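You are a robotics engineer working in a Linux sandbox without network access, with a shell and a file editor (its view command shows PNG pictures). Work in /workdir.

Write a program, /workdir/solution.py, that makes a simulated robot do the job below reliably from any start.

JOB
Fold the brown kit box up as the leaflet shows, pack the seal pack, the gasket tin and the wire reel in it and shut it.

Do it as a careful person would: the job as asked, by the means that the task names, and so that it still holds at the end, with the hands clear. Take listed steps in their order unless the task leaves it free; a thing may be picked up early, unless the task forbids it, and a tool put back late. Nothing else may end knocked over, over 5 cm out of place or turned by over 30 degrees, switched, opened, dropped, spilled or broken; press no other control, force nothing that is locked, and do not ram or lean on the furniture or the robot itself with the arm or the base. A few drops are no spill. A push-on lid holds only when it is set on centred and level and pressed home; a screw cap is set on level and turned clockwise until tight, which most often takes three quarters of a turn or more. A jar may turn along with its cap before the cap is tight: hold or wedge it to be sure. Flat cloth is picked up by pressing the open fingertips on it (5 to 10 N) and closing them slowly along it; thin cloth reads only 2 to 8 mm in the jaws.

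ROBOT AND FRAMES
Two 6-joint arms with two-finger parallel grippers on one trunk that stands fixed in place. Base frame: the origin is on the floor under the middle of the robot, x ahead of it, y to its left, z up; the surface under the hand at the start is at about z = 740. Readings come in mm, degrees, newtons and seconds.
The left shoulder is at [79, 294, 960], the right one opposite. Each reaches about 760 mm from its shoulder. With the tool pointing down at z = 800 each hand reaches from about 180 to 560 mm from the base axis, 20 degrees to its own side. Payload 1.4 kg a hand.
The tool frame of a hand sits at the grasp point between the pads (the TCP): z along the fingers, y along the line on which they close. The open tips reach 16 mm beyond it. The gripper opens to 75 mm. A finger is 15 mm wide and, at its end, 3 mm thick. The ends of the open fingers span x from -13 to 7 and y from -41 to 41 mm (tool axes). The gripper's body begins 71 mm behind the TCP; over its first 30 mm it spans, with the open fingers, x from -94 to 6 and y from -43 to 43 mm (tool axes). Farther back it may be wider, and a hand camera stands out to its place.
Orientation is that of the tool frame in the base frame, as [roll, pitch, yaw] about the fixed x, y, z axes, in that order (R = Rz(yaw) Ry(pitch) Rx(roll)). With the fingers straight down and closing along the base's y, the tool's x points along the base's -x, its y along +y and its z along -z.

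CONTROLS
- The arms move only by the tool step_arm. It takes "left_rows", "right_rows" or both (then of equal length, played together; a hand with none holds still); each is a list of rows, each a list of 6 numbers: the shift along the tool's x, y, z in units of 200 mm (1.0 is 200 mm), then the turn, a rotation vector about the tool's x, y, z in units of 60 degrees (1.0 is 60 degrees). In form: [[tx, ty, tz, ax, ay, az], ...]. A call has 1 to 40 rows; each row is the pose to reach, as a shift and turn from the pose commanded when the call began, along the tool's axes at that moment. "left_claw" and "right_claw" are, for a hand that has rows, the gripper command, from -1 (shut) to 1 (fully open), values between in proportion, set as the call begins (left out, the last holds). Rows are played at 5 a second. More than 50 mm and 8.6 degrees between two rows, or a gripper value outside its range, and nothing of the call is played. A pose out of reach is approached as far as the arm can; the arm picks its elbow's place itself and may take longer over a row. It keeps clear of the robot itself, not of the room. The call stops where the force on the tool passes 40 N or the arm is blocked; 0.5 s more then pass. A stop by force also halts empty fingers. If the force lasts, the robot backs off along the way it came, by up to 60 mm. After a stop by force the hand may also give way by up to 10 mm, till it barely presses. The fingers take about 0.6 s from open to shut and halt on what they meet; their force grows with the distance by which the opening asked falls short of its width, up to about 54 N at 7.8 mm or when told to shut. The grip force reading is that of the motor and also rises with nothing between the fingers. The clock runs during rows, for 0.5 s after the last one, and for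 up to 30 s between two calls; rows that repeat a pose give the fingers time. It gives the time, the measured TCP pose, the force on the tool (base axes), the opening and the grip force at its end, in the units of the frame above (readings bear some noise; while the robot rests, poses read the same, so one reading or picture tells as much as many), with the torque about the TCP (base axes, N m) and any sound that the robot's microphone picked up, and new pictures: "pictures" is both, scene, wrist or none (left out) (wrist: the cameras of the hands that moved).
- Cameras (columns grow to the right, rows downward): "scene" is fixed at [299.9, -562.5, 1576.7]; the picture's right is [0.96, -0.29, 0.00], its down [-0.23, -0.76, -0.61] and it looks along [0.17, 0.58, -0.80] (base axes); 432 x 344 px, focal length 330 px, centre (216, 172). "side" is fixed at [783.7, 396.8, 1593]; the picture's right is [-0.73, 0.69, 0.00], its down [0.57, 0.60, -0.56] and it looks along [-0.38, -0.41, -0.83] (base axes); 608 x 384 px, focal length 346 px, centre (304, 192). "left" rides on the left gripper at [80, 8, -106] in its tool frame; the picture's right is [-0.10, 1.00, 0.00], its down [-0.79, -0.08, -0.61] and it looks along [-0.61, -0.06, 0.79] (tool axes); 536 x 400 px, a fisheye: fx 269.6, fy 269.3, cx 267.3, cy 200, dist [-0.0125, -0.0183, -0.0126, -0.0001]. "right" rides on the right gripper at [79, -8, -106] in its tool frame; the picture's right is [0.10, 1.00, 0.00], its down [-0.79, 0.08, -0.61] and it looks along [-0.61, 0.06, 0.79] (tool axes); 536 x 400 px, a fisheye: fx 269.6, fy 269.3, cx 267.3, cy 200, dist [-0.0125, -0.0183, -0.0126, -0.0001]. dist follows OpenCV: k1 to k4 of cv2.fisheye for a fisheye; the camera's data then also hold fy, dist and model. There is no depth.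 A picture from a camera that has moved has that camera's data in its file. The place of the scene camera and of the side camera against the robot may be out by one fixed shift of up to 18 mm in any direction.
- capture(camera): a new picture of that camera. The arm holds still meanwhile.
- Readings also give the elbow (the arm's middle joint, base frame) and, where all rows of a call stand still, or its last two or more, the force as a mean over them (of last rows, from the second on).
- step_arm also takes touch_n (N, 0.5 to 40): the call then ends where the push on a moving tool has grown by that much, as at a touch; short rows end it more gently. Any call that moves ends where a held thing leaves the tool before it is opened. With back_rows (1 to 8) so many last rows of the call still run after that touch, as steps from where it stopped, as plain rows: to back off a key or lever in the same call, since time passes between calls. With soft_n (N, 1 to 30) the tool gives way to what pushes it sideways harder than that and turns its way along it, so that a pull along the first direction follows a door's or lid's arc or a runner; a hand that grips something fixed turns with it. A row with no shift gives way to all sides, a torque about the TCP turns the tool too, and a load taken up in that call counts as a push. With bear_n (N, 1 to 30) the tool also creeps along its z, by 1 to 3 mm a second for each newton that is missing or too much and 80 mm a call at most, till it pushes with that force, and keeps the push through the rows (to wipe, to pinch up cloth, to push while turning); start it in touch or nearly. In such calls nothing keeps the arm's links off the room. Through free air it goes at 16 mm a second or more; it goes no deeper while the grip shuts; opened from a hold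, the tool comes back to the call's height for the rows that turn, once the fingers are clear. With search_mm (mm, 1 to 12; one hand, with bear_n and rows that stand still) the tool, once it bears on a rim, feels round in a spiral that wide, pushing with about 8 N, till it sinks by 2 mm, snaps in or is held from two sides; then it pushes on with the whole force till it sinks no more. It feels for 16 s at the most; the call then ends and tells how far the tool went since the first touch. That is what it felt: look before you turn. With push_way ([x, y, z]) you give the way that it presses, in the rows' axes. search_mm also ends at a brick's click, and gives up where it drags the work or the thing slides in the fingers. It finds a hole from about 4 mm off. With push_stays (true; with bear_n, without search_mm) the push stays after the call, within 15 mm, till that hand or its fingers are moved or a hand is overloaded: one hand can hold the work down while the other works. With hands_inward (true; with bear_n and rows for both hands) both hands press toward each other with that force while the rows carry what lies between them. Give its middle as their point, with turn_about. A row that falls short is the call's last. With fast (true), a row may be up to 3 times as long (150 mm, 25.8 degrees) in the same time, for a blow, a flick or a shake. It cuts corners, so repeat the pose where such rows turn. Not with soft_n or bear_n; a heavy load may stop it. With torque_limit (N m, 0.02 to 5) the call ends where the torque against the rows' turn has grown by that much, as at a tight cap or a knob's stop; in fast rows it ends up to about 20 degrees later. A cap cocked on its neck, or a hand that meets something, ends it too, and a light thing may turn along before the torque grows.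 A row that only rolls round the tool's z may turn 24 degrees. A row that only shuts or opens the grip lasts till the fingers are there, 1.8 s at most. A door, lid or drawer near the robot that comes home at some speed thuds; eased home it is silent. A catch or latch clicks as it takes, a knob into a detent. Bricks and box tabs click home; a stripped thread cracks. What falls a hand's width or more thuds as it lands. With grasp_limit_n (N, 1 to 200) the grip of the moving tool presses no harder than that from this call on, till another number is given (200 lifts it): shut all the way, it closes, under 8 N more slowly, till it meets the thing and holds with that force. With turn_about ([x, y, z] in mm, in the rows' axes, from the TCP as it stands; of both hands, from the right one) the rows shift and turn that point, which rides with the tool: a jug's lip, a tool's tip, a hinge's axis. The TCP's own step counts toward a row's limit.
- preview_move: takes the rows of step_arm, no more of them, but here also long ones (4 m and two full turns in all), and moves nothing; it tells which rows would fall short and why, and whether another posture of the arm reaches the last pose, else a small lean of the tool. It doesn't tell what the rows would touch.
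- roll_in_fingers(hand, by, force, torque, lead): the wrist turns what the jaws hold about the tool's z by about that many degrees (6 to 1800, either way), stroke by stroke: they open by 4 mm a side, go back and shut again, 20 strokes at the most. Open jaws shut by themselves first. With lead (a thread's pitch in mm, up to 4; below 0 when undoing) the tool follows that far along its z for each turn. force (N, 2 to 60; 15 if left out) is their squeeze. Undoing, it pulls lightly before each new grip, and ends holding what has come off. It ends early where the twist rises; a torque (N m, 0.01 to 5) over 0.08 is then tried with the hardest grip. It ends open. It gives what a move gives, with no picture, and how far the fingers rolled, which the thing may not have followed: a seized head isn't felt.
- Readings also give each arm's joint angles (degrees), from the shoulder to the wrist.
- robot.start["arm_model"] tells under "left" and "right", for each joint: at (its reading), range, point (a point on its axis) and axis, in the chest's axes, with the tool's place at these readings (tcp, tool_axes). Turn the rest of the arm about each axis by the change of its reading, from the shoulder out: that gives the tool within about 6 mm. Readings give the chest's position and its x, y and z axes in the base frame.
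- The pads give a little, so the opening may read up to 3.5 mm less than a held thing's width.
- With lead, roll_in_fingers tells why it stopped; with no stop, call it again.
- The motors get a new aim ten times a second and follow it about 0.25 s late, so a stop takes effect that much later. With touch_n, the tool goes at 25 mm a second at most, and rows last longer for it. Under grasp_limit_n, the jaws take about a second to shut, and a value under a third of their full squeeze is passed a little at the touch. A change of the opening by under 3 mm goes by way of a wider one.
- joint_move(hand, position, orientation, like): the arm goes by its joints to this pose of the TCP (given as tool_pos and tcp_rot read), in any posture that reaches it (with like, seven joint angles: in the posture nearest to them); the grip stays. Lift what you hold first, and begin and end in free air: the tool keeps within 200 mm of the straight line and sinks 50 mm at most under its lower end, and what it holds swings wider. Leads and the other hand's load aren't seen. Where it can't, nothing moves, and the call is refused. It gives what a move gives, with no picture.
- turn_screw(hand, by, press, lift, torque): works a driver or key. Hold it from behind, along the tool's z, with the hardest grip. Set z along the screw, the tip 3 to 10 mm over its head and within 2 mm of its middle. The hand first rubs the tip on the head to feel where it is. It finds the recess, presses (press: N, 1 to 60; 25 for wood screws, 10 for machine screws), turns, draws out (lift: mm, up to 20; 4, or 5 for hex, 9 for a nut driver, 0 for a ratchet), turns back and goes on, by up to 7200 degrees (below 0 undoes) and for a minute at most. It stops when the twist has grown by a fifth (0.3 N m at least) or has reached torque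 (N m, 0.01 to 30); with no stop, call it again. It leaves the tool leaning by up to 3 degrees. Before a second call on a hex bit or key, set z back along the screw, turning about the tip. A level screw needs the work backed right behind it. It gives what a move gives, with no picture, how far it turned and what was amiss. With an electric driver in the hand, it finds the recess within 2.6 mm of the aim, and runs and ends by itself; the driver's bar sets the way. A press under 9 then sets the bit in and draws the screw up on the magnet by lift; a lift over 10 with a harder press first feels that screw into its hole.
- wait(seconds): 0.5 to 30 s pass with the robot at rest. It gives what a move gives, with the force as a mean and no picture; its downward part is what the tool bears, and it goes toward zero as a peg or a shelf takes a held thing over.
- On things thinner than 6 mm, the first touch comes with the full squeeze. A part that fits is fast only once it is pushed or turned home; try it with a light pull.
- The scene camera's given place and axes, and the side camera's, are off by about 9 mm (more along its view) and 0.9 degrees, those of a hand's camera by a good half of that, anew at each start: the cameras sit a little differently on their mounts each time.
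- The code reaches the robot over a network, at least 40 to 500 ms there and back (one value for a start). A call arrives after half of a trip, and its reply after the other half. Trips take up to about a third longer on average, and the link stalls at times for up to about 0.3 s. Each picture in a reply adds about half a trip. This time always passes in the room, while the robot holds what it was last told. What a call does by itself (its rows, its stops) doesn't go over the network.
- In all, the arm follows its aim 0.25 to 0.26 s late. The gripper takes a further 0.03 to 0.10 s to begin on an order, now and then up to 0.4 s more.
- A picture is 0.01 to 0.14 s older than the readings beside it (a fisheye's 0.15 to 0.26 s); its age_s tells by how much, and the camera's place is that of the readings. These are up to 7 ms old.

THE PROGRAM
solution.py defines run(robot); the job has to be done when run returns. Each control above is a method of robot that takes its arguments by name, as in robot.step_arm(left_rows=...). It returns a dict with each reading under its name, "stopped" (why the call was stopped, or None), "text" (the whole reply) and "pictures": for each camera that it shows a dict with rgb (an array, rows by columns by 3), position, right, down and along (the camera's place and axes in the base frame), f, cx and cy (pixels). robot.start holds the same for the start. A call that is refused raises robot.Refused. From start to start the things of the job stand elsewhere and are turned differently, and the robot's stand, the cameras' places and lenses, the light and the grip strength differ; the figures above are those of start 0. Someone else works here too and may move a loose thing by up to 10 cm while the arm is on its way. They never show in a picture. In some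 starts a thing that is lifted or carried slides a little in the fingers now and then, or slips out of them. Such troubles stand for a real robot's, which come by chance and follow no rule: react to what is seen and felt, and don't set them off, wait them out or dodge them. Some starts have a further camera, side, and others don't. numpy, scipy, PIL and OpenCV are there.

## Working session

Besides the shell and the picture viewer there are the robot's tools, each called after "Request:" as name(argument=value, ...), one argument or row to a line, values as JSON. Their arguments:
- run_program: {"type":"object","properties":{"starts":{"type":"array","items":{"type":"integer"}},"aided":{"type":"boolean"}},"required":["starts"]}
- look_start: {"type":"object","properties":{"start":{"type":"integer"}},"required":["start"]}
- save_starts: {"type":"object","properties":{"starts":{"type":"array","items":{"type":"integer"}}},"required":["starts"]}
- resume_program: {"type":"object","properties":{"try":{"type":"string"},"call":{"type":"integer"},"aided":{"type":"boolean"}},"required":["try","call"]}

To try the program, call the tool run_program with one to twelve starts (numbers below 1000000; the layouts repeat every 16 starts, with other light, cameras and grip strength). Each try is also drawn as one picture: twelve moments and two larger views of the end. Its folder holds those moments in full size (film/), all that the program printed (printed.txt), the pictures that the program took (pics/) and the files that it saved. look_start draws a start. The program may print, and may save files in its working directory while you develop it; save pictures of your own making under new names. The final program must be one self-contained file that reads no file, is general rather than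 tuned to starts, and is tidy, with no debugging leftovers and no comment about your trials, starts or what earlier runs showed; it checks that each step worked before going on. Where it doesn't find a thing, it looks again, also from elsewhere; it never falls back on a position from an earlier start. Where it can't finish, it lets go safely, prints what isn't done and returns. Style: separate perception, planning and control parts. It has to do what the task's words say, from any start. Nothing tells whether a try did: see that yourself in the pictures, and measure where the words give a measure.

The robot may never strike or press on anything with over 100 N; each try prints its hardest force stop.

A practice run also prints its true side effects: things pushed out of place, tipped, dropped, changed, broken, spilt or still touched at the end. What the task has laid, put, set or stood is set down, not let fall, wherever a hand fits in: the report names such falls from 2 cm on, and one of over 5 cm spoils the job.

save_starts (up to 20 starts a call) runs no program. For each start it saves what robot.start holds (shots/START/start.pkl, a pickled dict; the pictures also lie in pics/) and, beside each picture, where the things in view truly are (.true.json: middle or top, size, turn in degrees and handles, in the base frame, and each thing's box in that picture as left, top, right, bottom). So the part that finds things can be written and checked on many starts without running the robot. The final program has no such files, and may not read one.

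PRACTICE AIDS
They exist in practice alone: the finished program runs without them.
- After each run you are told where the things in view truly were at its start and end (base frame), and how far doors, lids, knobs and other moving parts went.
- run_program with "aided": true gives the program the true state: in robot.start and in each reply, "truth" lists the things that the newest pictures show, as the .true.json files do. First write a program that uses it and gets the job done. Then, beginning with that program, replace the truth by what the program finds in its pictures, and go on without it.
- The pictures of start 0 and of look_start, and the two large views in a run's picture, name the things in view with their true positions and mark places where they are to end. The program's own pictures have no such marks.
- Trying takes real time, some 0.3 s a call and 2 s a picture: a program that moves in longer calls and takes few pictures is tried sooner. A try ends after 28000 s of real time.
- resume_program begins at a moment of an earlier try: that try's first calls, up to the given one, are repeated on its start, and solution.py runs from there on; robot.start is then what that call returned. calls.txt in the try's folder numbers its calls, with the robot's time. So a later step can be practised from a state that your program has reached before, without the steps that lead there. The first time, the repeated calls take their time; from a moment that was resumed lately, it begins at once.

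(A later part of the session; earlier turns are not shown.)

Request:
run_program(
  starts=[32,35,37,42,28,18,24,22,17,23,25,29],
  aided=true,
)

```text
start 32: the program ran to its end; ended at 1112 s after 444 calls; force stops 0; side effects: none; picture: runs/070_start32/film.png
truly, at the start (base frame, mm): brown kit box middle [478.0, 71.0, 741.0], turned 166.0 degrees; seal pack middle [410.0, 310.0, 750.0], turned 142.0 degrees; brown kit box inside top [478.0, 69.0, 743.0], turned 166.0 degrees; gasket tin middle [624.0, 304.0, 749.0], turned -106.0 degrees; wire reel middle [470.0, -361.0, 749.0], turned 126.0 degrees; brown kit box right back ear middle [346.0, -6.0, 741.0], turned to 0.0 degrees (shut 90.0, open 0.0); brown kit box right lid wing middle [331.0, -110.0, 741.0], turned to 0.0 degrees (shut 90.0, open 0.0); brown kit box right front ear middle [396.0, 201.0, 741.0], turned to -0.0 degrees (shut 90.0, open 0.0); brown kit box right side middle [370.0, 97.0, 741.0], turned to 0.0 degrees (shut 90.0, open 0.0); brown kit box lid middle [430.0, -131.0, 741.0], turned to -0.0 degrees (shut 90.0, open 0.0); brown kit box back wall middle [453.0, -33.0, 741.0], turned to -0.0 degrees (shut 90.0, open 0.0); brown kit box front wall middle [503.0, 174.0, 741.0], turned to -0.0 degrees (shut 90.0, open 0.0); brown kit box wall top middle [510.0, 201.0, 741.0], turned to -0.0 degrees (shut 90.0, open 0.0); brown kit box inner wall middle [516.0, 228.0, 741.0], turned to -0.0 degrees (shut 90.0, open 0.0); brown kit box lid flap middle [407.0, -225.0, 741.0], turned to 0.0 degrees (shut 90.0, open 0.0); brown kit box left lid wing middle [527.0, -158.0, 741.0], turned to 0.0 degrees (shut 90.0, open 0.0)
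truly, at the end (base frame, mm): brown kit box middle [480.0, 50.0, 741.0], turned 172.0 degrees; brown kit box inside top [480.0, 48.0, 743.0], turned 172.0 degrees; gasket tin middle [520.0, 73.0, 752.0], turned -134.0 degrees; wire reel middle [483.0, 13.0, 752.0], turned -82.0 degrees; brown kit box wall top middle [491.0, 128.0, 791.0], turned to 80.5 degrees (shut 90.0, open 0.0); brown kit box front wall middle [492.0, 131.0, 766.0], turned to 89.5 degrees (shut 90.0, open 0.0); brown kit box inner wall middle [491.0, 124.0, 767.0], turned to 98.5 degrees (shut 90.0, open 0.0); brown kit box lid flap middle [490.0, 119.0, 765.0], turned to 85.2 degrees (shut 90.0, open 0.0); brown kit box left front ear middle [548.0, 119.0, 766.0], turned to 89.6 degrees (shut 90.0, open 0.0); brown kit box right front ear middle [435.0, 136.0, 766.0], turned to 89.6 degrees (shut 90.0, open 0.0); brown kit box lid middle [479.0, 43.0, 788.0], turned to 94.6 degrees (shut 90.0, open 0.0); brown kit box back wall middle [468.0, -32.0, 766.0], turned to 87.6 degrees (shut 90.0, open 0.0); brown kit box left lid wing middle [560.0, 34.0, 769.0], turned to 91.4 degrees (shut 90.0, open 0.0); brown kit box left side middle [566.0, 38.0, 766.0], turned to 89.8 degrees (shut 90.0, open 0.0); brown kit box right back ear middle [411.0, -19.0, 766.0], turned to 89.8 degrees (shut 90.0, open 0.0); brown kit box right lid wing middle [398.0, 57.0, 769.0], turned to 89.0 degrees (shut 90.0, open 0.0)
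truly, parts that move: brown kit box right back ear turns from 90 (shut) to 0 (open) degrees: 0 at the start, -3.6 to 155.3 on the way, 89.8 at the end; brown kit box right lid wing turns from 90 (shut) to 0 (open) degrees: 0 at the start, 0 to 150.8 on the way, 89 at the end; brown kit box right front ear turns from 90 (shut) to 0 (open) degrees: -0 at the start, -3.7 to 147.6 on the way, 89.6 at the end; brown kit box right side turns from 90 (shut) to 0 (open) degrees: 0 at the start, 0 to 136.3 on the way, 88.7 at the end; brown kit box lid turns from 90 (shut) to 0 (open) degrees: -0 at the start, -0 to 94.6 on the way, 94.6 at the end; brown kit box back wall turns from 90 (shut) to 0 (open) degrees: -0 at the start, -2 to 90.6 on the way, 87.6 at the end; brown kit box front wall turns from 90 (shut) to 0 (open) degrees: -0 at the start, -0.6 to 93.2 on the way, 89.5 at the end; brown kit box wall top turns from 90 (shut) to 0 (open) degrees: -0 at the start, -0 to 97.2 on the way, 80.5 at the end
reached 13

start 35: the program ran to its end; ended at 1138 s after 444 calls; force stops 0; side effects: none; picture: runs/070_start35/film.png
truly, at the start (base frame, mm): brown kit box middle [386.0, -194.0, 741.0], turned 149.0 degrees; seal pack middle [330.0, 199.0, 750.0], turned 167.0 degrees; brown kit box inside top [386.0, -196.0, 743.0], turned 149.0 degrees; gasket tin middle [448.0, 172.0, 749.0], turned -145.0 degrees; wire reel middle [262.0, -565.0, 749.0], turned -54.0 degrees; brown kit box back wall middle [332.0, -285.0, 741.0], turned to -0.0 degrees (shut 90.0, open 0.0); brown kit box right back ear middle [237.0, -228.0, 741.0], turned to 0.0 degrees (shut 90.0, open 0.0); brown kit box right front ear middle [347.0, -45.0, 741.0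], turned to -0.0 degrees (shut 90.0, open 0.0); brown kit box lid middle [280.0, -372.0, 741.0], turned to -0.0 degrees (shut 90.0, open 0.0); brown kit box right lid wing middle [191.0, -323.0, 741.0], turned to 0.0 degrees (shut 90.0, open 0.0); brown kit box right side middle [291.0, -137.0, 741.0], turned to 0.0 degrees (shut 90.0, open 0.0); brown kit box left back ear middle [427.0, -342.0, 741.0], turned to 0.0 degrees (shut 90.0, open 0.0); brown kit box left lid wing middle [364.0, -427.0, 741.0], turned to 0.0 degrees (shut 90.0, open 0.0); brown kit box lid flap middle [230.0, -455.0, 741.0], turned to 0.0 degrees (shut 90.0, open 0.0); brown kit box front wall middle [441.0, -103.0, 741.0], turned to -0.0 degrees (shut 90.0, open 0.0); brown kit box wall top middle [456.0, -79.0, 741.0], turned to -0.0 degrees (shut 90.0, open 0.0)
truly, at the end (base frame, mm): brown kit box middle [426.0, 39.0, 741.0], turned 179.0 degrees; seal pack middle [394.0, 66.0, 753.0], turned 2.0 degrees; brown kit box inside top [425.0, 37.0, 743.0], turned 179.0 degrees; wire reel middle [439.0, 3.0, 752.0], turned 41.0 degrees; brown kit box wall top middle [426.0, 117.0, 791.0], turned to 79.9 degrees (shut 90.0, open 0.0); brown kit box front wall middle [426.0, 121.0, 766.0], turned to 89.5 degrees (shut 90.0, open 0.0); brown kit box inner wall middle [426.0, 113.0, 768.0], turned to 99.3 degrees (shut 90.0, open 0.0); brown kit box left front ear middle [484.0, 117.0, 766.0], turned to 89.6 degrees (shut 90.0, open 0.0); brown kit box lid flap middle [426.0, 109.0, 764.0], turned to 84.8 degrees (shut 90.0, open 0.0); brown kit box right front ear middle [369.0, 118.0, 766.0], turned to 89.6 degrees (shut 90.0, open 0.0); brown kit box lid middle [425.0, 32.0, 787.0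], turned to 94.8 degrees (shut 90.0, open 0.0); brown kit box left lid wing middle [507.0, 33.0, 768.0], turned to 91.8 degrees (shut 90.0, open 0.0); brown kit box left side middle [512.0, 38.0, 766.0], turned to 89.7 degrees (shut 90.0, open 0.0); brown kit box back wall middle [425.0, -44.0, 766.0], turned to 87.6 degrees (shut 90.0, open 0.0); brown kit box right back ear middle [366.0, -39.0, 766.0], turned to 90.0 degrees (shut 90.0, open 0.0); brown kit box left back ear middle [484.0, -40.0, 766.0], turned to 90.0 degrees (shut 90.0, open 0.0)
truly, parts that move: brown kit box back wall turns from 90 (shut) to 0 (open) degrees: -0 at the start, -0 to 90.5 on the way, 87.6 at the end; brown kit box right back ear turns from 90 (shut) to 0 (open) degrees: 0 at the start, -4.3 to 154.9 on the way, 90 at the end; brown kit box right front ear turns from 90 (shut) to 0 (open) degrees: -0 at the start, -4.3 to 147.8 on the way, 89.6 at the end; brown kit box lid turns from 90 (shut) to 0 (open) degrees: -0 at the start, -0.1 to 94.8 on the way, 94.8 at the end; brown kit box right lid wing turns from 90 (shut) to 0 (open) degrees: 0 at the start, 0 to 147.5 on the way, 87.9 at the end; brown kit box right side turns from 90 (shut) to 0 (open) degrees: 0 at the start, 0 to 136.6 on the way, 88.7 at the end; brown kit box left back ear turns from 90 (shut) to 0 (open) degrees: 0 at the start, -2.2 to 155.5 on the way, 90 at the end; brown kit box left lid wing turns from 90 (shut) to 0 (open) degrees: 0 at the start, 0 to 155.1 on the way, 91.8 at the end
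reached 13

start 37: the program ran to its end; ended at 1099 s after 470 calls; force stops 0; side effects: kit box left side is still touched; picture: runs/070_start37/film.png
truly, at the start (base frame, mm): brown kit box middle [474.0, -52.0, 741.0], turned 157.0 degrees; seal pack middle [512.0, 242.0, 750.0], turned 68.0 degrees; brown kit box inside top [473.0, -53.0, 743.0], turned 157.0 degrees; gasket tin middle [400.0, 180.0, 749.0], turned 57.0 degrees; wire reel middle [448.0, -413.0, 749.0], turned -43.0 degrees; brown kit box right front ear middle [414.0, 91.0, 741.0], turned to -0.0 degrees (shut 90.0, open 0.0); brown kit box right back ear middle [330.0, -105.0, 741.0], turned to 0.0 degrees (shut 90.0, open 0.0); brown kit box right lid wing middle [298.0, -205.0, 741.0], turned to 0.0 degrees (shut 90.0, open 0.0); brown kit box back wall middle [432.0, -150.0, 741.0], turned to -0.0 degrees (shut 90.0, open 0.0); brown kit box right side middle [372.0, -8.0, 741.0], turned to -0.0 degrees (shut 90.0, open 0.0); brown kit box lid middle [392.0, -242.0, 741.0], turned to -0.0 degrees (shut 90.0, open 0.0); brown kit box inner wall middle [538.0, 97.0, 741.0], turned to -0.0 degrees (shut 90.0, open 0.0); brown kit box wall top middle [527.0, 71.0, 741.0], turned to -0.0 degrees (shut 90.0, open 0.0); brown kit box front wall middle [516.0, 46.0, 741.0], turned to -0.0 degrees (shut 90.0, open 0.0); brown kit box lid flap middle [354.0, -331.0, 741.0], turned to 0.0 degrees (shut 90.0, open 0.0); brown kit box left lid wing middle [483.0, -285.0, 741.0], turned to 0.0 degrees (shut 90.0, open 0.0)
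truly, at the end (base frame, mm): brown kit box middle [203.0, 180.0, 104.0], turned 20.0 degrees; seal pack middle [406.0, 336.0, 750.0], turned -113.0 degrees; brown kit box inside top [203.0, 178.0, 102.0], turned 20.0 degrees; gasket tin middle [397.0, 425.0, 749.0], turned 57.0 degrees; wire reel middle [448.0, -413.0, 749.0], turned -43.0 degrees; scrap tray middle [530.0, 385.0, 752.0], turned -90.0 degrees; box leaflet middle [820.0, -84.0, 873.0], turned -86.0 degrees
truly, parts that move: brown kit box right front ear turns from 90 (shut) to 0 (open) degrees: -0 at the start, -0 to 147.7 on the way, 78 at the end; brown kit box right back ear turns from 90 (shut) to 0 (open) degrees: 0 at the start, -0.3 to 154.9 on the way, 82.6 at the end; brown kit box right lid wing turns from 90 (shut) to 0 (open) degrees: 0 at the start, 0 to 0.6 on the way, 0.3 at the end; brown kit box back wall turns from 90 (shut) to 0 (open) degrees: -0 at the start, -2.7 to 13.1 on the way, 0.7 at the end; brown kit box right side turns from 90 (shut) to 0 (open) degrees: -0 at the start, -0.1 to 127.5 on the way, 74.6 at the end; brown kit box lid turns from 90 (shut) to 0 (open) degrees: -0 at the start, -0 to 84 on the way, 15 at the end; brown kit box inner wall turns from 90 (shut) to 0 (open) degrees: -0 at the start, -0 to 122.6 on the way, 77.4 at the end; brown kit box wall top turns from 90 (shut) to 0 (open) degrees: -0 at the start, -0 to 69.8 on the way, 24.2 at the end
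reached 7

start 42: the program ran to its end; ended at 714 s after 289 calls; force stops 0; side effects: none; picture: runs/070_start42/film.png
truly, at the start (base frame, mm): brown kit box middle [475.0, 85.0, 741.0], turned -162.0 degrees; seal pack middle [419.0, 399.0, 750.0], turned 20.0 degrees; brown kit box inside top [476.0, 83.0, 743.0], turned -162.0 degrees; gasket tin middle [544.0, 319.0, 749.0], turned 176.0 degrees; wire reel middle [525.0, -344.0, 749.0], turned -146.0 degrees; brown kit box right back ear middle [402.0, -50.0, 741.0], turned to 0.0 degrees (shut 90.0, open 0.0); brown kit box right lid wing middle [443.0, -146.0, 741.0], turned to 0.0 degrees (shut 90.0, open 0.0); brown kit box right side middle [369.0, 51.0, 741.0], turned to 0.0 degrees (shut 90.0, open 0.0); brown kit box back wall middle [508.0, -16.0, 741.0], turned to -0.0 degrees (shut 90.0, open 0.0); brown kit box lid middle [538.0, -113.0, 741.0], turned to 0.0 degrees (shut 90.0, open 0.0); brown kit box right front ear middle [336.0, 153.0, 741.0], turned to -0.0 degrees (shut 90.0, open 0.0); brown kit box lid flap middle [568.0, -204.0, 741.0], turned to 0.0 degrees (shut 90.0, open 0.0); diaphragm middle [470.0, 625.0, 751.0], turned -90.0 degrees; brown kit box front wall middle [442.0, 186.0, 741.0], turned to -0.0 degrees (shut 90.0, open 0.0); ring nut middle [425.0, 720.0, 748.0], turned -90.0 degrees; brown kit box left back ear middle [613.0, 18.0, 741.0], turned to 0.0 degrees (shut 90.0, open 0.0)
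truly, at the end (base frame, mm): brown kit box middle [149.0, 267.0, 84.0], turned 55.0 degrees; seal pack middle [419.0, 399.0, 750.0], turned 20.0 degrees; gasket tin middle [544.0, 319.0, 749.0], turned 176.0 degrees; wire reel middle [439.0, -424.0, 749.0], turned -155.0 degrees; box leaflet middle [819.0, 1.0, 873.0], turned -83.0 degrees; scrap tray middle [530.0, 485.0, 752.0], turned -90.0 degrees
truly, parts that move: brown kit box right back ear turns from 90 (shut) to 0 (open) degrees: 0 at the start, -1 to 155.4 on the way, 84.1 at the end; brown kit box right lid wing turns from 90 (shut) to 0 (open) degrees: 0 at the start, 0 to 0.2 on the way, 0.2 at the end; brown kit box right side turns from 90 (shut) to 0 (open) degrees: 0 at the start, 0 to 134.8 on the way, 82.6 at the end; brown kit box back wall turns from 90 (shut) to 0 (open) degrees: -0 at the start, -2.7 to 12.1 on the way, -2.2 at the end; brown kit box lid turns from 90 (shut) to 0 (open) degrees: 0 at the start, 0 to 85.1 on the way, 15 at the end; brown kit box right front ear turns from 90 (shut) to 0 (open) degrees: -0 at the start, -1.1 to 135 on the way, 83 at the end; brown kit box lid flap turns from 90 (shut) to 0 (open) degrees: 0 at the start, -0.1 to 39.3 on the way, 17.5 at the end; brown kit box front wall turns from 90 (shut) to 0 (open) degrees: -0 at the start, -2 to 99.7 on the way, 57.1 at the end
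reached 7

start 28: the program ran to its end; ended at 1085 s after 437 calls; force stops 0; side effects: none; picture: runs/070_start28/film.png
truly, at the start (base frame, mm): brown kit box middle [424.0, 27.0, 741.0], turned -175.0 degrees; seal pack middle [353.0, 302.0, 750.0], turned 137.0 degrees; brown kit box inside top [425.0, 25.0, 743.0], turned -175.0 degrees; gasket tin middle [560.0, 323.0, 749.0], turned 17.0 degrees; wire reel middle [328.0, -396.0, 749.0], turned -145.0 degrees; brown kit box right back ear middle [322.0, -88.0, 741.0], turned to 0.0 degrees (shut 90.0, open 0.0); brown kit box inner wall middle [411.0, 188.0, 741.0], turned to 0.0 degrees (shut 90.0, open 0.0); brown kit box wall top middle [414.0, 160.0, 741.0], turned to -0.0 degrees (shut 90.0, open 0.0); brown kit box right front ear middle [305.0, 125.0, 741.0], turned to -0.0 degrees (shut 90.0, open 0.0); brown kit box front wall middle [416.0, 133.0, 741.0], turned to -0.0 degrees (shut 90.0, open 0.0); brown kit box right side middle [314.0, 18.0, 741.0], turned to 0.0 degrees (shut 90.0, open 0.0); brown kit box back wall middle [433.0, -79.0, 741.0], turned to -0.0 degrees (shut 90.0, open 0.0); brown kit box right lid wing middle [341.0, -191.0, 741.0], turned to 0.0 degrees (shut 90.0, open 0.0); brown kit box lid middle [441.0, -180.0, 741.0], turned to 0.0 degrees (shut 90.0, open 0.0); brown kit box left front ear middle [526.0, 143.0, 741.0], turned to -0.0 degrees (shut 90.0, open 0.0); brown kit box left back ear middle [544.0, -70.0, 741.0], turned to 0.0 degrees (shut 90.0, open 0.0)
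truly, at the end (base frame, mm): brown kit box middle [423.0, 38.0, 741.0], turned 177.0 degrees; seal pack middle [391.0, 66.0, 753.0], turned 177.0 degrees; brown kit box inside top [423.0, 36.0, 743.0], turned 177.0 degrees; gasket tin middle [464.0, 69.0, 752.0], turned -38.0 degrees; wire reel middle [429.0, 1.0, 752.0], turned -9.0 degrees; brown kit box wall top middle [428.0, 116.0, 791.0], turned to 79.1 degrees (shut 90.0, open 0.0); brown kit box front wall middle [428.0, 120.0, 766.0], turned to 89.5 degrees (shut 90.0, open 0.0); brown kit box inner wall middle [427.0, 113.0, 768.0], turned to 99.9 degrees (shut 90.0, open 0.0); brown kit box left front ear middle [485.0, 113.0, 766.0], turned to 89.6 degrees (shut 90.0, open 0.0); brown kit box lid flap middle [427.0, 108.0, 764.0], turned to 84.9 degrees (shut 90.0, open 0.0); brown kit box right front ear middle [370.0, 120.0, 766.0], turned to 89.6 degrees (shut 90.0, open 0.0); brown kit box lid middle [423.0, 31.0, 787.0], turned to 94.8 degrees (shut 90.0, open 0.0); brown kit box left side middle [510.0, 33.0, 766.0], turned to 89.7 degrees (shut 90.0, open 0.0); brown kit box left lid wing middle [505.0, 29.0, 768.0], turned to 90.3 degrees (shut 90.0, open 0.0); brown kit box back wall middle [418.0, -44.0, 766.0], turned to 87.6 degrees (shut 90.0, open 0.0); brown kit box right back ear middle [360.0, -37.0, 766.0], turned to 89.8 degrees (shut 90.0, open 0.0)
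truly, parts that move: brown kit box right back ear turns from 90 (shut) to 0 (open) degrees: 0 at the start, -4.4 to 155.7 on the way, 89.8 at the end; brown kit box inner wall turns from 90 (shut) to 0 (open) degrees: 0 at the start, 0 to 111.5 on the way, 99.9 at the end; brown kit box wall top turns from 90 (shut) to 0 (open) degrees: -0 at the start, -0 to 89.8 on the way, 79.1 at the end; brown kit box right front ear turns from 90 (shut) to 0 (open) degrees: -0 at the start, -4.4 to 148 on the way, 89.6 at the end; brown kit box front wall turns from 90 (shut) to 0 (open) degrees: -0 at the start, -0.1 to 93.9 on the way, 89.5 at the end; brown kit box right side turns from 90 (shut) to 0 (open) degrees: 0 at the start, 0 to 136.7 on the way, 88.7 at the end; brown kit box back wall turns from 90 (shut) to 0 (open) degrees: -0 at the start, -1.6 to 90.5 on the way, 87.6 at the end; brown kit box right lid wing turns from 90 (shut) to 0 (open) degrees: 0 at the start, 0 to 150.1 on the way, 89 at the end
reached 13

start 18: the program ran to its end; ended at 1047 s after 424 calls; force stops 0; side effects: none; picture: runs/070_start18/film.png
truly, at the start (base frame, mm): brown kit box middle [366.0, 74.0, 741.0], turned 158.0 degrees; seal pack middle [246.0, 334.0, 750.0], turned 58.0 degrees; brown kit box inside top [365.0, 72.0, 743.0], turned 158.0 degrees; gasket tin middle [487.0, 304.0, 749.0], turned 85.0 degrees; wire reel middle [268.0, -343.0, 749.0], turned 75.0 degrees; brown kit box back wall middle [326.0, -25.0, 741.0], turned to -0.0 degrees (shut 90.0, open 0.0); brown kit box lid middle [287.0, -118.0, 741.0], turned to -0.0 degrees (shut 90.0, open 0.0); brown kit box left lid wing middle [380.0, -159.0, 741.0], turned to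 0.0 degrees (shut 90.0, open 0.0); brown kit box left back ear middle [429.0, -66.0, 741.0], turned to 0.0 degrees (shut 90.0, open 0.0); brown kit box right lid wing middle [193.0, -83.0, 741.0], turned to 0.0 degrees (shut 90.0, open 0.0); brown kit box right back ear middle [223.0, 18.0, 741.0], turned to 0.0 degrees (shut 90.0, open 0.0); brown kit box lid flap middle [251.0, -207.0, 741.0], turned to 0.0 degrees (shut 90.0, open 0.0); brown kit box right front ear middle [304.0, 215.0, 741.0], turned to -0.0 degrees (shut 90.0, open 0.0); brown kit box left side middle [469.0, 31.0, 741.0], turned to 0.0 degrees (shut 90.0, open 0.0); brown kit box wall top middle [417.0, 198.0, 741.0], turned to -0.0 degrees (shut 90.0, open 0.0); brown kit box front wall middle [406.0, 172.0, 741.0], turned to -0.0 degrees (shut 90.0, open 0.0)
truly, at the end (base frame, mm): brown kit box middle [419.0, 41.0, 741.0], turned 178.0 degrees; brown kit box inside top [419.0, 39.0, 743.0], turned 178.0 degrees; gasket tin middle [457.0, 67.0, 752.0], turned 81.0 degrees; wire reel middle [433.0, 2.0, 752.0], turned 70.0 degrees; brown kit box wall top middle [422.0, 119.0, 791.0], turned to 80.1 degrees (shut 90.0, open 0.0); brown kit box front wall middle [422.0, 122.0, 766.0], turned to 89.5 degrees (shut 90.0, open 0.0); brown kit box inner wall middle [421.0, 115.0, 768.0], turned to 99.0 degrees (shut 90.0, open 0.0); brown kit box left front ear middle [479.0, 117.0, 766.0], turned to 89.6 degrees (shut 90.0, open 0.0); brown kit box lid flap middle [421.0, 111.0, 764.0], turned to 85.3 degrees (shut 90.0, open 0.0); brown kit box right front ear middle [364.0, 121.0, 766.0], turned to 89.6 degrees (shut 90.0, open 0.0); brown kit box lid middle [418.0, 34.0, 787.0], turned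 to 94.5 degrees (shut 90.0, open 0.0); brown kit box left lid wing middle [500.0, 33.0, 768.0], turned to 89.9 degrees (shut 90.0, open 0.0); brown kit box left side middle [505.0, 37.0, 766.0], turned to 89.7 degrees (shut 90.0, open 0.0); brown kit box back wall middle [416.0, -42.0, 766.0], turned to 87.9 degrees (shut 90.0, open 0.0); brown kit box right back ear middle [357.0, -35.0, 766.0], turned to 91.0 degrees (shut 90.0, open 0.0); brown kit box right lid wing middle [337.0, 39.0, 768.0], turned to 90.4 degrees (shut 90.0, open 0.0)
truly, parts that move: brown kit box back wall turns from 90 (shut) to 0 (open) degrees: -0 at the start, -0 to 90.5 on the way, 87.9 at the end; brown kit box lid turns from 90 (shut) to 0 (open) degrees: -0 at the start, -0 to 94.5 on the way, 94.5 at the end; brown kit box left lid wing turns from 90 (shut) to 0 (open) degrees: 0 at the start, 0 to 151.7 on the way, 89.9 at the end; brown kit box left back ear turns from 90 (shut) to 0 (open) degrees: 0 at the start, -2.6 to 155.6 on the way, 91 at the end; brown kit box right lid wing turns from 90 (shut) to 0 (open) degrees: 0 at the start, 0 to 152.6 on the way, 90.4 at the end; brown kit box right back ear turns from 90 (shut) to 0 (open) degrees: 0 at the start, -2.9 to 153.7 on the way, 91 at the end; brown kit box lid flap turns from 90 (shut) to 0 (open) degrees: 0 at the start, -15.3 to 111.2 on the way, 85.3 at the end; brown kit box right front ear turns from 90 (shut) to 0 (open) degrees: -0 at the start, -2.9 to 147.5 on the way, 89.6 at the end
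reached 13

start 24: the program ran to its end; ended at 441 s after 160 calls; force stops 0; side effects: kit box on the floor; kit box left dust is still touched; kit box left side is still touched; picture: runs/070_start24/film.png
truly, at the start (base frame, mm): brown kit box middle [412.0, -82.0, 741.0], turned -174.0 degrees; seal pack middle [423.0, 163.0, 750.0], turned 98.0 degrees; brown kit box inside top [412.0, -84.0, 743.0], turned -174.0 degrees; gasket tin middle [561.0, 121.0, 749.0], turned 148.0 degrees; wire reel middle [429.0, -482.0, 749.0], turned -59.0 degrees; brown kit box right back ear middle [313.0, -200.0, 741.0], turned to 0.0 degrees (shut 90.0, open 0.0); brown kit box right side middle [302.0, -95.0, 741.0], turned to 0.0 degrees (shut 90.0, open 0.0); diaphragm middle [420.0, 525.0, 751.0], turned -90.0 degrees; brown kit box back wall middle [424.0, -188.0, 741.0], turned to -0.0 degrees (shut 90.0, open 0.0); brown kit box right lid wing middle [335.0, -303.0, 741.0], turned to 0.0 degrees (shut 90.0, open 0.0); scrap tray middle [480.0, 385.0, 752.0], turned -90.0 degrees; ring nut middle [375.0, 620.0, 748.0], turned -90.0 degrees; brown kit box right front ear middle [290.0, 12.0, 741.0], turned to -0.0 degrees (shut 90.0, open 0.0); brown kit box lid middle [435.0, -288.0, 741.0], turned to 0.0 degrees (shut 90.0, open 0.0); brown kit box front wall middle [400.0, 23.0, 741.0], turned to -0.0 degrees (shut 90.0, open 0.0); brown kit box left back ear middle [534.0, -175.0, 741.0], turned to 0.0 degrees (shut 90.0, open 0.0)
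truly, at the end (base frame, mm): brown kit box middle [221.0, 15.0, 90.0], turned -23.0 degrees; seal pack middle [353.0, 362.0, 750.0], turned 92.0 degrees; brown kit box inside top [219.0, 13.0, 89.0], turned -23.0 degrees; gasket tin middle [578.0, 285.0, 749.0], turned -172.0 degrees; wire reel middle [429.0, -482.0, 749.0], turned -59.0 degrees; scrap tray middle [480.0, 385.0, 752.0], turned -90.0 degrees; box leaflet middle [752.0, -48.0, 873.0], turned -86.0 degrees
truly, parts that move: brown kit box right back ear turns from 90 (shut) to 0 (open) degrees: 0 at the start, 0 to 2.7 on the way, 1.2 at the end; brown kit box right side turns from 90 (shut) to 0 (open) degrees: 0 at the start, -14.4 to 33.2 on the way, -2.5 at the end; brown kit box back wall turns from 90 (shut) to 0 (open) degrees: -0 at the start, -0.3 to 13.4 on the way, -0 at the end; brown kit box right lid wing turns from 90 (shut) to 0 (open) degrees: 0 at the start, 0 to 0.1 on the way, 0.1 at the end; brown kit box right front ear turns from 90 (shut) to 0 (open) degrees: -0 at the start, -0 to 0.8 on the way, 0.7 at the end; brown kit box lid turns from 90 (shut) to 0 (open) degrees: 0 at the start, 0 to 86.7 on the way, 38.4 at the end; brown kit box front wall turns from 90 (shut) to 0 (open) degrees: -0 at the start, -0.1 to 2.9 on the way, -0 at the end; brown kit box left back ear turns from 90 (shut) to 0 (open) degrees: 0 at the start, 0 to 0.4 on the way, 0.4 at the end
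reached 3

start 22: the program ran to its end; ended at 1010 s after 459 calls; force stops 0; side effects: none; picture: runs/070_start22/film.png
truly, at the start (base frame, mm): brown kit box middle [422.0, -48.0, 741.0], turned -167.0 degrees; seal pack middle [295.0, 268.0, 750.0], turned -109.0 degrees; brown kit box inside top [423.0, -50.0, 743.0], turned -167.0 degrees; gasket tin middle [499.0, 295.0, 749.0], turned 12.0 degrees; wire reel middle [388.0, -380.0, 749.0], turned 29.0 degrees; brown kit box inner wall middle [385.0, 109.0, 741.0], turned to 0.0 degrees (shut 90.0, open 0.0); brown kit box wall top middle [391.0, 82.0, 741.0], turned to -0.0 degrees (shut 90.0, open 0.0); brown kit box right front ear middle [289.0, 31.0, 741.0], turned to -0.0 degrees (shut 90.0, open 0.0); brown kit box front wall middle [398.0, 55.0, 741.0], turned to -0.0 degrees (shut 90.0, open 0.0); brown kit box right side middle [314.0, -74.0, 741.0], turned to 0.0 degrees (shut 90.0, open 0.0); brown kit box left front ear middle [505.0, 82.0, 741.0], turned to -0.0 degrees (shut 90.0, open 0.0); brown kit box right back ear middle [339.0, -177.0, 741.0], turned to 0.0 degrees (shut 90.0, open 0.0); brown kit box back wall middle [447.0, -151.0, 741.0], turned to -0.0 degrees (shut 90.0, open 0.0); brown kit box left side middle [530.0, -22.0, 741.0], turned to 0.0 degrees (shut 90.0, open 0.0); brown kit box right lid wing middle [373.0, -276.0, 741.0], turned to 0.0 degrees (shut 90.0, open 0.0); brown kit box lid middle [471.0, -250.0, 741.0], turned to 0.0 degrees (shut 90.0, open 0.0)
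truly, at the end (base frame, mm): brown kit box middle [427.0, 28.0, 741.0], turned 179.0 degrees; seal pack middle [295.0, 268.0, 750.0], turned -109.0 degrees; brown kit box inside top [427.0, 26.0, 743.0], turned 179.0 degrees; gasket tin middle [499.0, 295.0, 749.0], turned 12.0 degrees; wire reel middle [396.0, -438.0, 749.0], turned 29.0 degrees; brown kit box left back ear middle [486.0, -52.0, 767.0], turned to 88.5 degrees (shut 90.0, open 0.0); brown kit box right front ear middle [371.0, 107.0, 767.0], turned to 89.6 degrees (shut 90.0, open 0.0); brown kit box lid middle [425.0, -176.0, 766.0], turned to 17.4 degrees (shut 90.0, open 0.0); brown kit box wall top middle [428.0, 106.0, 791.0], turned to 78.5 degrees (shut 90.0, open 0.0); brown kit box back wall middle [426.0, -79.0, 742.0], turned to 0.6 degrees (shut 90.0, open 0.0); brown kit box right back ear middle [367.0, -51.0, 767.0], turned to 87.0 degrees (shut 90.0, open 0.0); brown kit box left lid wing middle [526.0, -180.0, 767.0], turned to 0.2 degrees (shut 90.0, open 0.0); brown kit box front wall middle [428.0, 109.0, 766.0], turned to 89.5 degrees (shut 90.0, open 0.0); brown kit box inner wall middle [428.0, 102.0, 768.0], turned to 100.5 degrees (shut 90.0, open 0.0); brown kit box right side middle [340.0, 29.0, 766.0], turned to 88.8 degrees (shut 90.0, open 0.0); brown kit box lid flap middle [424.0, -265.0, 801.0], turned to 17.2 degrees (shut 90.0, open 0.0)
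truly, parts that move: brown kit box inner wall turns from 90 (shut) to 0 (open) degrees: 0 at the start, 0 to 121.5 on the way, 100.5 at the end; brown kit box wall top turns from 90 (shut) to 0 (open) degrees: -0 at the start, -0 to 79.9 on the way, 78.5 at the end; brown kit box right front ear turns from 90 (shut) to 0 (open) degrees: -0 at the start, -0 to 131.3 on the way, 89.6 at the end; brown kit box front wall turns from 90 (shut) to 0 (open) degrees: -0 at the start, -1.8 to 97.1 on the way, 89.5 at the end; brown kit box right side turns from 90 (shut) to 0 (open) degrees: 0 at the start, 0 to 131.1 on the way, 88.8 at the end; brown kit box left front ear turns from 90 (shut) to 0 (open) degrees: -0 at the start, -1 to 132.5 on the way, 89.6 at the end; brown kit box right back ear turns from 90 (shut) to 0 (open) degrees: 0 at the start, -2 to 154.4 on the way, 87 at the end; brown kit box back wall turns from 90 (shut) to 0 (open) degrees: -0 at the start, -3.3 to 14.5 on the way, 0.6 at the end
reached 8

start 17: the program ran to its end; ended at 843 s after 357 calls; force stops 0; side effects: none; picture: runs/070_start17/film.png
truly, at the start (base frame, mm): brown kit box middle [488.0, -76.0, 741.0], turned 176.0 degrees; seal pack middle [503.0, 232.0, 750.0], turned 154.0 degrees; brown kit box inside top [488.0, -78.0, 743.0], turned 176.0 degrees; gasket tin middle [624.0, 199.0, 749.0], turned 80.0 degrees; wire reel middle [545.0, -496.0, 749.0], turned -138.0 degrees; brown kit box right back ear middle [369.0, -174.0, 741.0], turned to 0.0 degrees (shut 90.0, open 0.0); brown kit box right side middle [377.0, -68.0, 741.0], turned to 0.0 degrees (shut 90.0, open 0.0); brown kit box right lid wing middle [372.0, -279.0, 741.0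], turned to 0.0 degrees (shut 90.0, open 0.0); brown kit box back wall middle [480.0, -182.0, 741.0], turned to -0.0 degrees (shut 90.0, open 0.0); brown kit box lid middle [473.0, -283.0, 741.0], turned to 0.0 degrees (shut 90.0, open 0.0); brown kit box right front ear middle [385.0, 39.0, 741.0], turned to -0.0 degrees (shut 90.0, open 0.0); brown kit box left back ear middle [591.0, -190.0, 741.0], turned to 0.0 degrees (shut 90.0, open 0.0); brown kit box front wall middle [495.0, 30.0, 741.0], turned to -0.0 degrees (shut 90.0, open 0.0); brown kit box lid flap middle [466.0, -379.0, 741.0], turned to 0.0 degrees (shut 90.0, open 0.0); brown kit box left side middle [599.0, -84.0, 741.0], turned to 0.0 degrees (shut 90.0, open 0.0); brown kit box left lid wing middle [573.0, -293.0, 741.0], turned to 0.0 degrees (shut 90.0, open 0.0)
truly, at the end (base frame, mm): brown kit box middle [453.0, 35.0, 742.0], turned -180.0 degrees; seal pack middle [410.0, 338.0, 750.0], turned 154.0 degrees; brown kit box inside top [453.0, 33.0, 743.0], turned -180.0 degrees; gasket tin middle [636.0, 267.0, 749.0], turned 84.0 degrees; wire reel middle [545.0, -496.0, 749.0], turned -138.0 degrees; brown kit box left back ear middle [513.0, -44.0, 767.0], turned to 88.0 degrees (shut 90.0, open 0.0); brown kit box right front ear middle [395.0, 113.0, 767.0], turned to 89.6 degrees (shut 90.0, open 0.0); brown kit box wall top middle [453.0, 113.0, 791.0], turned to 78.8 degrees (shut 90.0, open 0.0); brown kit box back wall middle [453.0, -72.0, 742.0], turned to -0.8 degrees (shut 90.0, open 0.0); brown kit box lid middle [453.0, -170.0, 762.0], turned to 15.8 degrees (shut 90.0, open 0.0); brown kit box front wall middle [453.0, 116.0, 766.0], turned to 89.5 degrees (shut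 90.0, open 0.0); brown kit box right back ear middle [394.0, -45.0, 767.0], turned to 88.3 degrees (shut 90.0, open 0.0); brown kit box inner wall middle [453.0, 109.0, 768.0], turned to 100.2 degrees (shut 90.0, open 0.0); brown kit box left lid wing middle [554.0, -173.0, 762.0], turned to 0.0 degrees (shut 90.0, open 0.0); brown kit box right side middle [366.0, 34.0, 766.0], turned to 88.8 degrees (shut 90.0, open 0.0); brown kit box left side middle [540.0, 35.0, 766.0], turned to 88.8 degrees (shut 90.0, open 0.0)
truly, parts that move: brown kit box right back ear turns from 90 (shut) to 0 (open) degrees: 0 at the start, 0 to 155.8 on the way, 88.3 at the end; brown kit box right side turns from 90 (shut) to 0 (open) degrees: 0 at the start, 0 to 126.8 on the way, 88.8 at the end; brown kit box right lid wing turns from 90 (shut) to 0 (open) degrees: 0 at the start, 0 to 0.1 on the way, 0 at the end; brown kit box back wall turns from 90 (shut) to 0 (open) degrees: -0 at the start, -1.6 to 12.1 on the way, -0.8 at the end; brown kit box lid turns from 90 (shut) to 0 (open) degrees: 0 at the start, 0 to 85.7 on the way, 15.8 at the end; brown kit box right front ear turns from 90 (shut) to 0 (open) degrees: -0 at the start, -0 to 134.9 on the way, 89.6 at the end; brown kit box left back ear turns from 90 (shut) to 0 (open) degrees: 0 at the start, -0.1 to 155.8 on the way, 88 at the end; brown kit box front wall turns from 90 (shut) to 0 (open) degrees: -0 at the start, -0.7 to 99.3 on the way, 89.5 at the end
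reached 8

start 23: the program ran to its end; ended at 1097 s after 448 calls; force stops 0; side effects: none; picture: runs/070_start23/film.png
truly, at the start (base frame, mm): brown kit box middle [448.0, 60.0, 741.0], turned -160.0 degrees; seal pack middle [352.0, 328.0, 750.0], turned 34.0 degrees; brown kit box inside top [448.0, 58.0, 743.0], turned -160.0 degrees; gasket tin middle [470.0, 310.0, 749.0], turned -148.0 degrees; wire reel middle [490.0, -326.0, 749.0], turned 119.0 degrees; brown kit box inner wall middle [392.0, 211.0, 741.0], turned to 0.0 degrees (shut 90.0, open 0.0); brown kit box right back ear middle [380.0, -78.0, 741.0], turned to 0.0 degrees (shut 90.0, open 0.0); brown kit box wall top middle [401.0, 185.0, 741.0], turned to -0.0 degrees (shut 90.0, open 0.0); brown kit box right front ear middle [306.0, 122.0, 741.0], turned to -0.0 degrees (shut 90.0, open 0.0); brown kit box front wall middle [411.0, 159.0, 741.0], turned to -0.0 degrees (shut 90.0, open 0.0); brown kit box right lid wing middle [426.0, -173.0, 741.0], turned to 0.0 degrees (shut 90.0, open 0.0); brown kit box right side middle [344.0, 21.0, 741.0], turned to 0.0 degrees (shut 90.0, open 0.0); brown kit box back wall middle [485.0, -40.0, 741.0], turned to -0.0 degrees (shut 90.0, open 0.0); brown kit box left front ear middle [515.0, 199.0, 741.0], turned to -0.0 degrees (shut 90.0, open 0.0); brown kit box lid middle [520.0, -135.0, 741.0], turned to 0.0 degrees (shut 90.0, open 0.0); brown kit box left side middle [552.0, 98.0, 741.0], turned to 0.0 degrees (shut 90.0, open 0.0)
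truly, at the end (base frame, mm): brown kit box middle [427.0, 39.0, 741.0], turned 180.0 degrees; seal pack middle [393.0, 65.0, 753.0], turned 0.0 degrees; brown kit box inside top [427.0, 37.0, 743.0], turned 180.0 degrees; gasket tin middle [463.0, 69.0, 752.0], turned 111.0 degrees; wire reel middle [438.0, 5.0, 752.0], turned -143.0 degrees; brown kit box wall top middle [428.0, 117.0, 791.0], turned to 78.3 degrees (shut 90.0, open 0.0); brown kit box front wall middle [428.0, 121.0, 766.0], turned to 89.5 degrees (shut 90.0, open 0.0); brown kit box inner wall middle [428.0, 114.0, 768.0], turned to 100.7 degrees (shut 90.0, open 0.0); brown kit box left front ear middle [485.0, 117.0, 766.0], turned to 89.6 degrees (shut 90.0, open 0.0); brown kit box lid flap middle [428.0, 109.0, 764.0], turned to 85.1 degrees (shut 90.0, open 0.0); brown kit box right front ear middle [371.0, 118.0, 766.0], turned to 89.6 degrees (shut 90.0, open 0.0); brown kit box lid middle [427.0, 32.0, 787.0], turned to 94.7 degrees (shut 90.0, open 0.0); brown kit box left lid wing middle [509.0, 34.0, 768.0], turned to 91.3 degrees (shut 90.0, open 0.0); brown kit box left side middle [514.0, 38.0, 766.0], turned to 89.7 degrees (shut 90.0, open 0.0); brown kit box back wall middle [427.0, -44.0, 766.0], turned to 87.7 degrees (shut 90.0, open 0.0); brown kit box right back ear middle [367.0, -39.0, 766.0], turned to 90.3 degrees (shut 90.0, open 0.0)
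truly, parts that move: brown kit box inner wall turns from 90 (shut) to 0 (open) degrees: 0 at the start, 0 to 114.6 on the way, 100.7 at the end; brown kit box right back ear turns from 90 (shut) to 0 (open) degrees: 0 at the start, -3.9 to 155.6 on the way, 90.3 at the end; brown kit box wall top turns from 90 (shut) to 0 (open) degrees: -0 at the start, -0 to 80.1 on the way, 78.3 at the end; brown kit box right front ear turns from 90 (shut) to 0 (open) degrees: -0 at the start, -3.9 to 147.1 on the way, 89.6 at the end; brown kit box front wall turns from 90 (shut) to 0 (open) degrees: -0 at the start, -0.1 to 93 on the way, 89.5 at the end; brown kit box right lid wing turns from 90 (shut) to 0 (open) degrees: 0 at the start, 0 to 150.4 on the way, 89.1 at the end; brown kit box right side turns from 90 (shut) to 0 (open) degrees: 0 at the start, 0 to 136.4 on the way, 88.6 at the end; brown kit box back wall turns from 90 (shut) to 0 (open) degrees: -0 at the start, -1.5 to 90.5 on the way, 87.7 at the end
reached 13

start 25: the program ran to its end; ended at 1076 s after 459 calls; force stops 1, the hardest at 40 N; side effects: none; picture: runs/070_start25/film.png
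truly, at the start (base frame, mm): brown kit box middle [459.0, 9.0, 741.0], turned 172.0 degrees; seal pack middle [366.0, 333.0, 750.0], turned 47.0 degrees; brown kit box inside top [459.0, 8.0, 743.0], turned 172.0 degrees; gasket tin middle [537.0, 332.0, 749.0], turned -178.0 degrees; wire reel middle [438.0, -338.0, 749.0], turned -62.0 degrees; diaphragm middle [420.0, 625.0, 751.0], turned -90.0 degrees; ring nut middle [375.0, 720.0, 748.0], turned -90.0 degrees; brown kit box lid flap middle [416.0, -291.0, 741.0], turned to 0.0 degrees (shut 90.0, open 0.0); scrap tray middle [480.0, 485.0, 752.0], turned -90.0 degrees; torn diaphragm middle [550.0, 625.0, 751.0], turned -90.0 degrees; brown kit box lid middle [430.0, -196.0, 741.0], turned to 0.0 degrees (shut 90.0, open 0.0); brown kit box right lid wing middle [329.0, -185.0, 741.0], turned to 0.0 degrees (shut 90.0, open 0.0); brown kit box left lid wing middle [529.0, -213.0, 741.0], turned to 0.0 degrees (shut 90.0, open 0.0); bonnet middle [375.0, 890.0, 764.0], turned -90.0 degrees; brown kit box back wall middle [444.0, -96.0, 741.0], turned to -0.0 degrees (shut 90.0, open 0.0); brown kit box right back ear middle [334.0, -80.0, 741.0], turned to 0.0 degrees (shut 90.0, open 0.0)
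truly, at the end (base frame, mm): brown kit box middle [421.0, 37.0, 741.0], turned 177.0 degrees; seal pack middle [392.0, 64.0, 753.0], turned -3.0 degrees; brown kit box inside top [421.0, 35.0, 743.0], turned 177.0 degrees; gasket tin middle [465.0, 65.0, 752.0], turned 78.0 degrees; wire reel middle [431.0, -1.0, 752.0], turned -7.0 degrees; brown kit box wall top middle [426.0, 115.0, 791.0], turned to 79.4 degrees (shut 90.0, open 0.0); brown kit box front wall middle [426.0, 118.0, 766.0], turned to 89.5 degrees (shut 90.0, open 0.0); brown kit box inner wall middle [426.0, 111.0, 768.0], turned to 99.6 degrees (shut 90.0, open 0.0); brown kit box left front ear middle [483.0, 112.0, 766.0], turned to 89.6 degrees (shut 90.0, open 0.0); brown kit box lid flap middle [425.0, 107.0, 764.0], turned to 85.2 degrees (shut 90.0, open 0.0); brown kit box right front ear middle [369.0, 118.0, 766.0], turned to 89.6 degrees (shut 90.0, open 0.0); brown kit box lid middle [421.0, 30.0, 787.0], turned to 94.6 degrees (shut 90.0, open 0.0); brown kit box left lid wing middle [503.0, 27.0, 768.0], turned to 90.5 degrees (shut 90.0, open 0.0); brown kit box left side middle [508.0, 32.0, 766.0], turned to 89.7 degrees (shut 90.0, open 0.0); brown kit box back wall middle [417.0, -46.0, 766.0], turned to 87.8 degrees (shut 90.0, open 0.0); brown kit box right back ear middle [358.0, -38.0, 766.0], turned to 90.4 degrees (shut 90.0, open 0.0)
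truly, parts that move: brown kit box lid flap turns from 90 (shut) to 0 (open) degrees: 0 at the start, -15 to 112.9 on the way, 85.2 at the end; brown kit box lid turns from 90 (shut) to 0 (open) degrees: 0 at the start, 0 to 94.7 on the way, 94.6 at the end; brown kit box right lid wing turns from 90 (shut) to 0 (open) degrees: 0 at the start, 0 to 153.5 on the way, 91.2 at the end; brown kit box left lid wing turns from 90 (shut) to 0 (open) degrees: 0 at the start, 0 to 152.6 on the way, 90.5 at the end; brown kit box back wall turns from 90 (shut) to 0 (open) degrees: -0 at the start, -1.6 to 90.5 on the way, 87.8 at the end; brown kit box right back ear turns from 90 (shut) to 0 (open) degrees: 0 at the start, -4.6 to 153.5 on the way, 90.4 at the end; brown kit box inner wall turns from 90 (shut) to 0 (open) degrees: 0 at the start, 0 to 108.4 on the way, 99.6 at the end; brown kit box right front ear turns from 90 (shut) to 0 (open) degrees: -0 at the start, -4.6 to 147.7 on the way, 89.6 at the end
reached 13

start 29: the program ran to its end; ended at 1256 s after 552 calls; force stops 0; side effects: none; picture: runs/070_start29/film.png
truly, at the start (base frame, mm): brown kit box middle [422.0, 47.0, 741.0], turned 166.0 degrees; seal pack middle [370.0, 352.0, 750.0], turned 1.0 degrees; brown kit box inside top [421.0, 45.0, 743.0], turned 166.0 degrees; gasket tin middle [512.0, 305.0, 749.0], turned 82.0 degrees; wire reel middle [478.0, -500.0, 749.0], turned -43.0 degrees; brown kit box right front ear middle [340.0, 178.0, 741.0], turned to -0.0 degrees (shut 90.0, open 0.0); brown kit box wall top middle [454.0, 177.0, 741.0], turned to -0.0 degrees (shut 90.0, open 0.0); brown kit box front wall middle [447.0, 150.0, 741.0], turned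 to -0.0 degrees (shut 90.0, open 0.0); brown kit box inner wall middle [461.0, 204.0, 741.0], turned to -0.0 degrees (shut 90.0, open 0.0); brown kit box right side middle [314.0, 74.0, 741.0], turned to -0.0 degrees (shut 90.0, open 0.0); brown kit box right lid wing middle [273.0, -133.0, 741.0], turned to 0.0 degrees (shut 90.0, open 0.0); brown kit box right back ear middle [289.0, -29.0, 741.0], turned to 0.0 degrees (shut 90.0, open 0.0); brown kit box left front ear middle [555.0, 125.0, 741.0], turned to -0.0 degrees (shut 90.0, open 0.0); brown kit box lid middle [372.0, -154.0, 741.0], turned to -0.0 degrees (shut 90.0, open 0.0); brown kit box back wall middle [396.0, -56.0, 741.0], turned to -0.0 degrees (shut 90.0, open 0.0); brown kit box left side middle [530.0, 20.0, 741.0], turned to 0.0 degrees (shut 90.0, open 0.0)
truly, at the end (base frame, mm): brown kit box middle [424.0, 45.0, 741.0], turned 174.0 degrees; seal pack middle [390.0, 78.0, 753.0], turned -5.0 degrees; brown kit box inside top [424.0, 44.0, 743.0], turned 174.0 degrees; gasket tin middle [465.0, 72.0, 752.0], turned 16.0 degrees; wire reel middle [431.0, 12.0, 752.0], turned 11.0 degrees; brown kit box wall top middle [433.0, 123.0, 791.0], turned to 78.0 degrees (shut 90.0, open 0.0); brown kit box front wall middle [433.0, 127.0, 766.0], turned to 89.6 degrees (shut 90.0, open 0.0); brown kit box inner wall middle [432.0, 120.0, 768.0], turned to 101.0 degrees (shut 90.0, open 0.0); brown kit box left front ear middle [490.0, 117.0, 766.0], turned to 89.6 degrees (shut 90.0, open 0.0); brown kit box lid flap middle [432.0, 115.0, 764.0], turned to 85.0 degrees (shut 90.0, open 0.0); brown kit box right front ear middle [376.0, 130.0, 766.0], turned to 89.6 degrees (shut 90.0, open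 0.0); brown kit box lid middle [424.0, 38.0, 787.0], turned to 94.8 degrees (shut 90.0, open 0.0); brown kit box left lid wing middle [505.0, 32.0, 768.0], turned to 92.0 degrees (shut 90.0, open 0.0); brown kit box left side middle [511.0, 36.0, 766.0], turned to 89.7 degrees (shut 90.0, open 0.0); brown kit box back wall middle [416.0, -37.0, 766.0], turned to 87.6 degrees (shut 90.0, open 0.0); brown kit box right back ear middle [357.0, -26.0, 766.0], turned to 90.2 degrees (shut 90.0, open 0.0)
truly, parts that move: brown kit box right front ear turns from 90 (shut) to 0 (open) degrees: -0 at the start, -1.9 to 147.4 on the way, 89.6 at the end; brown kit box wall top turns from 90 (shut) to 0 (open) degrees: -0 at the start, -0 to 80.1 on the way, 78 at the end; brown kit box front wall turns from 90 (shut) to 0 (open) degrees: -0 at the start, -0.8 to 93.2 on the way, 89.6 at the end; brown kit box inner wall turns from 90 (shut) to 0 (open) degrees: -0 at the start, -0 to 121.1 on the way, 101 at the end; brown kit box right side turns from 90 (shut) to 0 (open) degrees: -0 at the start, -0 to 135.3 on the way, 88.6 at the end; brown kit box right lid wing turns from 90 (shut) to 0 (open) degrees: 0 at the start, 0 to 154.7 on the way, 91.9 at the end; brown kit box right back ear turns from 90 (shut) to 0 (open) degrees: 0 at the start, -1.9 to 152.5 on the way, 90.2 at the end; brown kit box left front ear turns from 90 (shut) to 0 (open) degrees: -0 at the start, -2.4 to 146.8 on the way, 89.6 at the end
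reached 13
```

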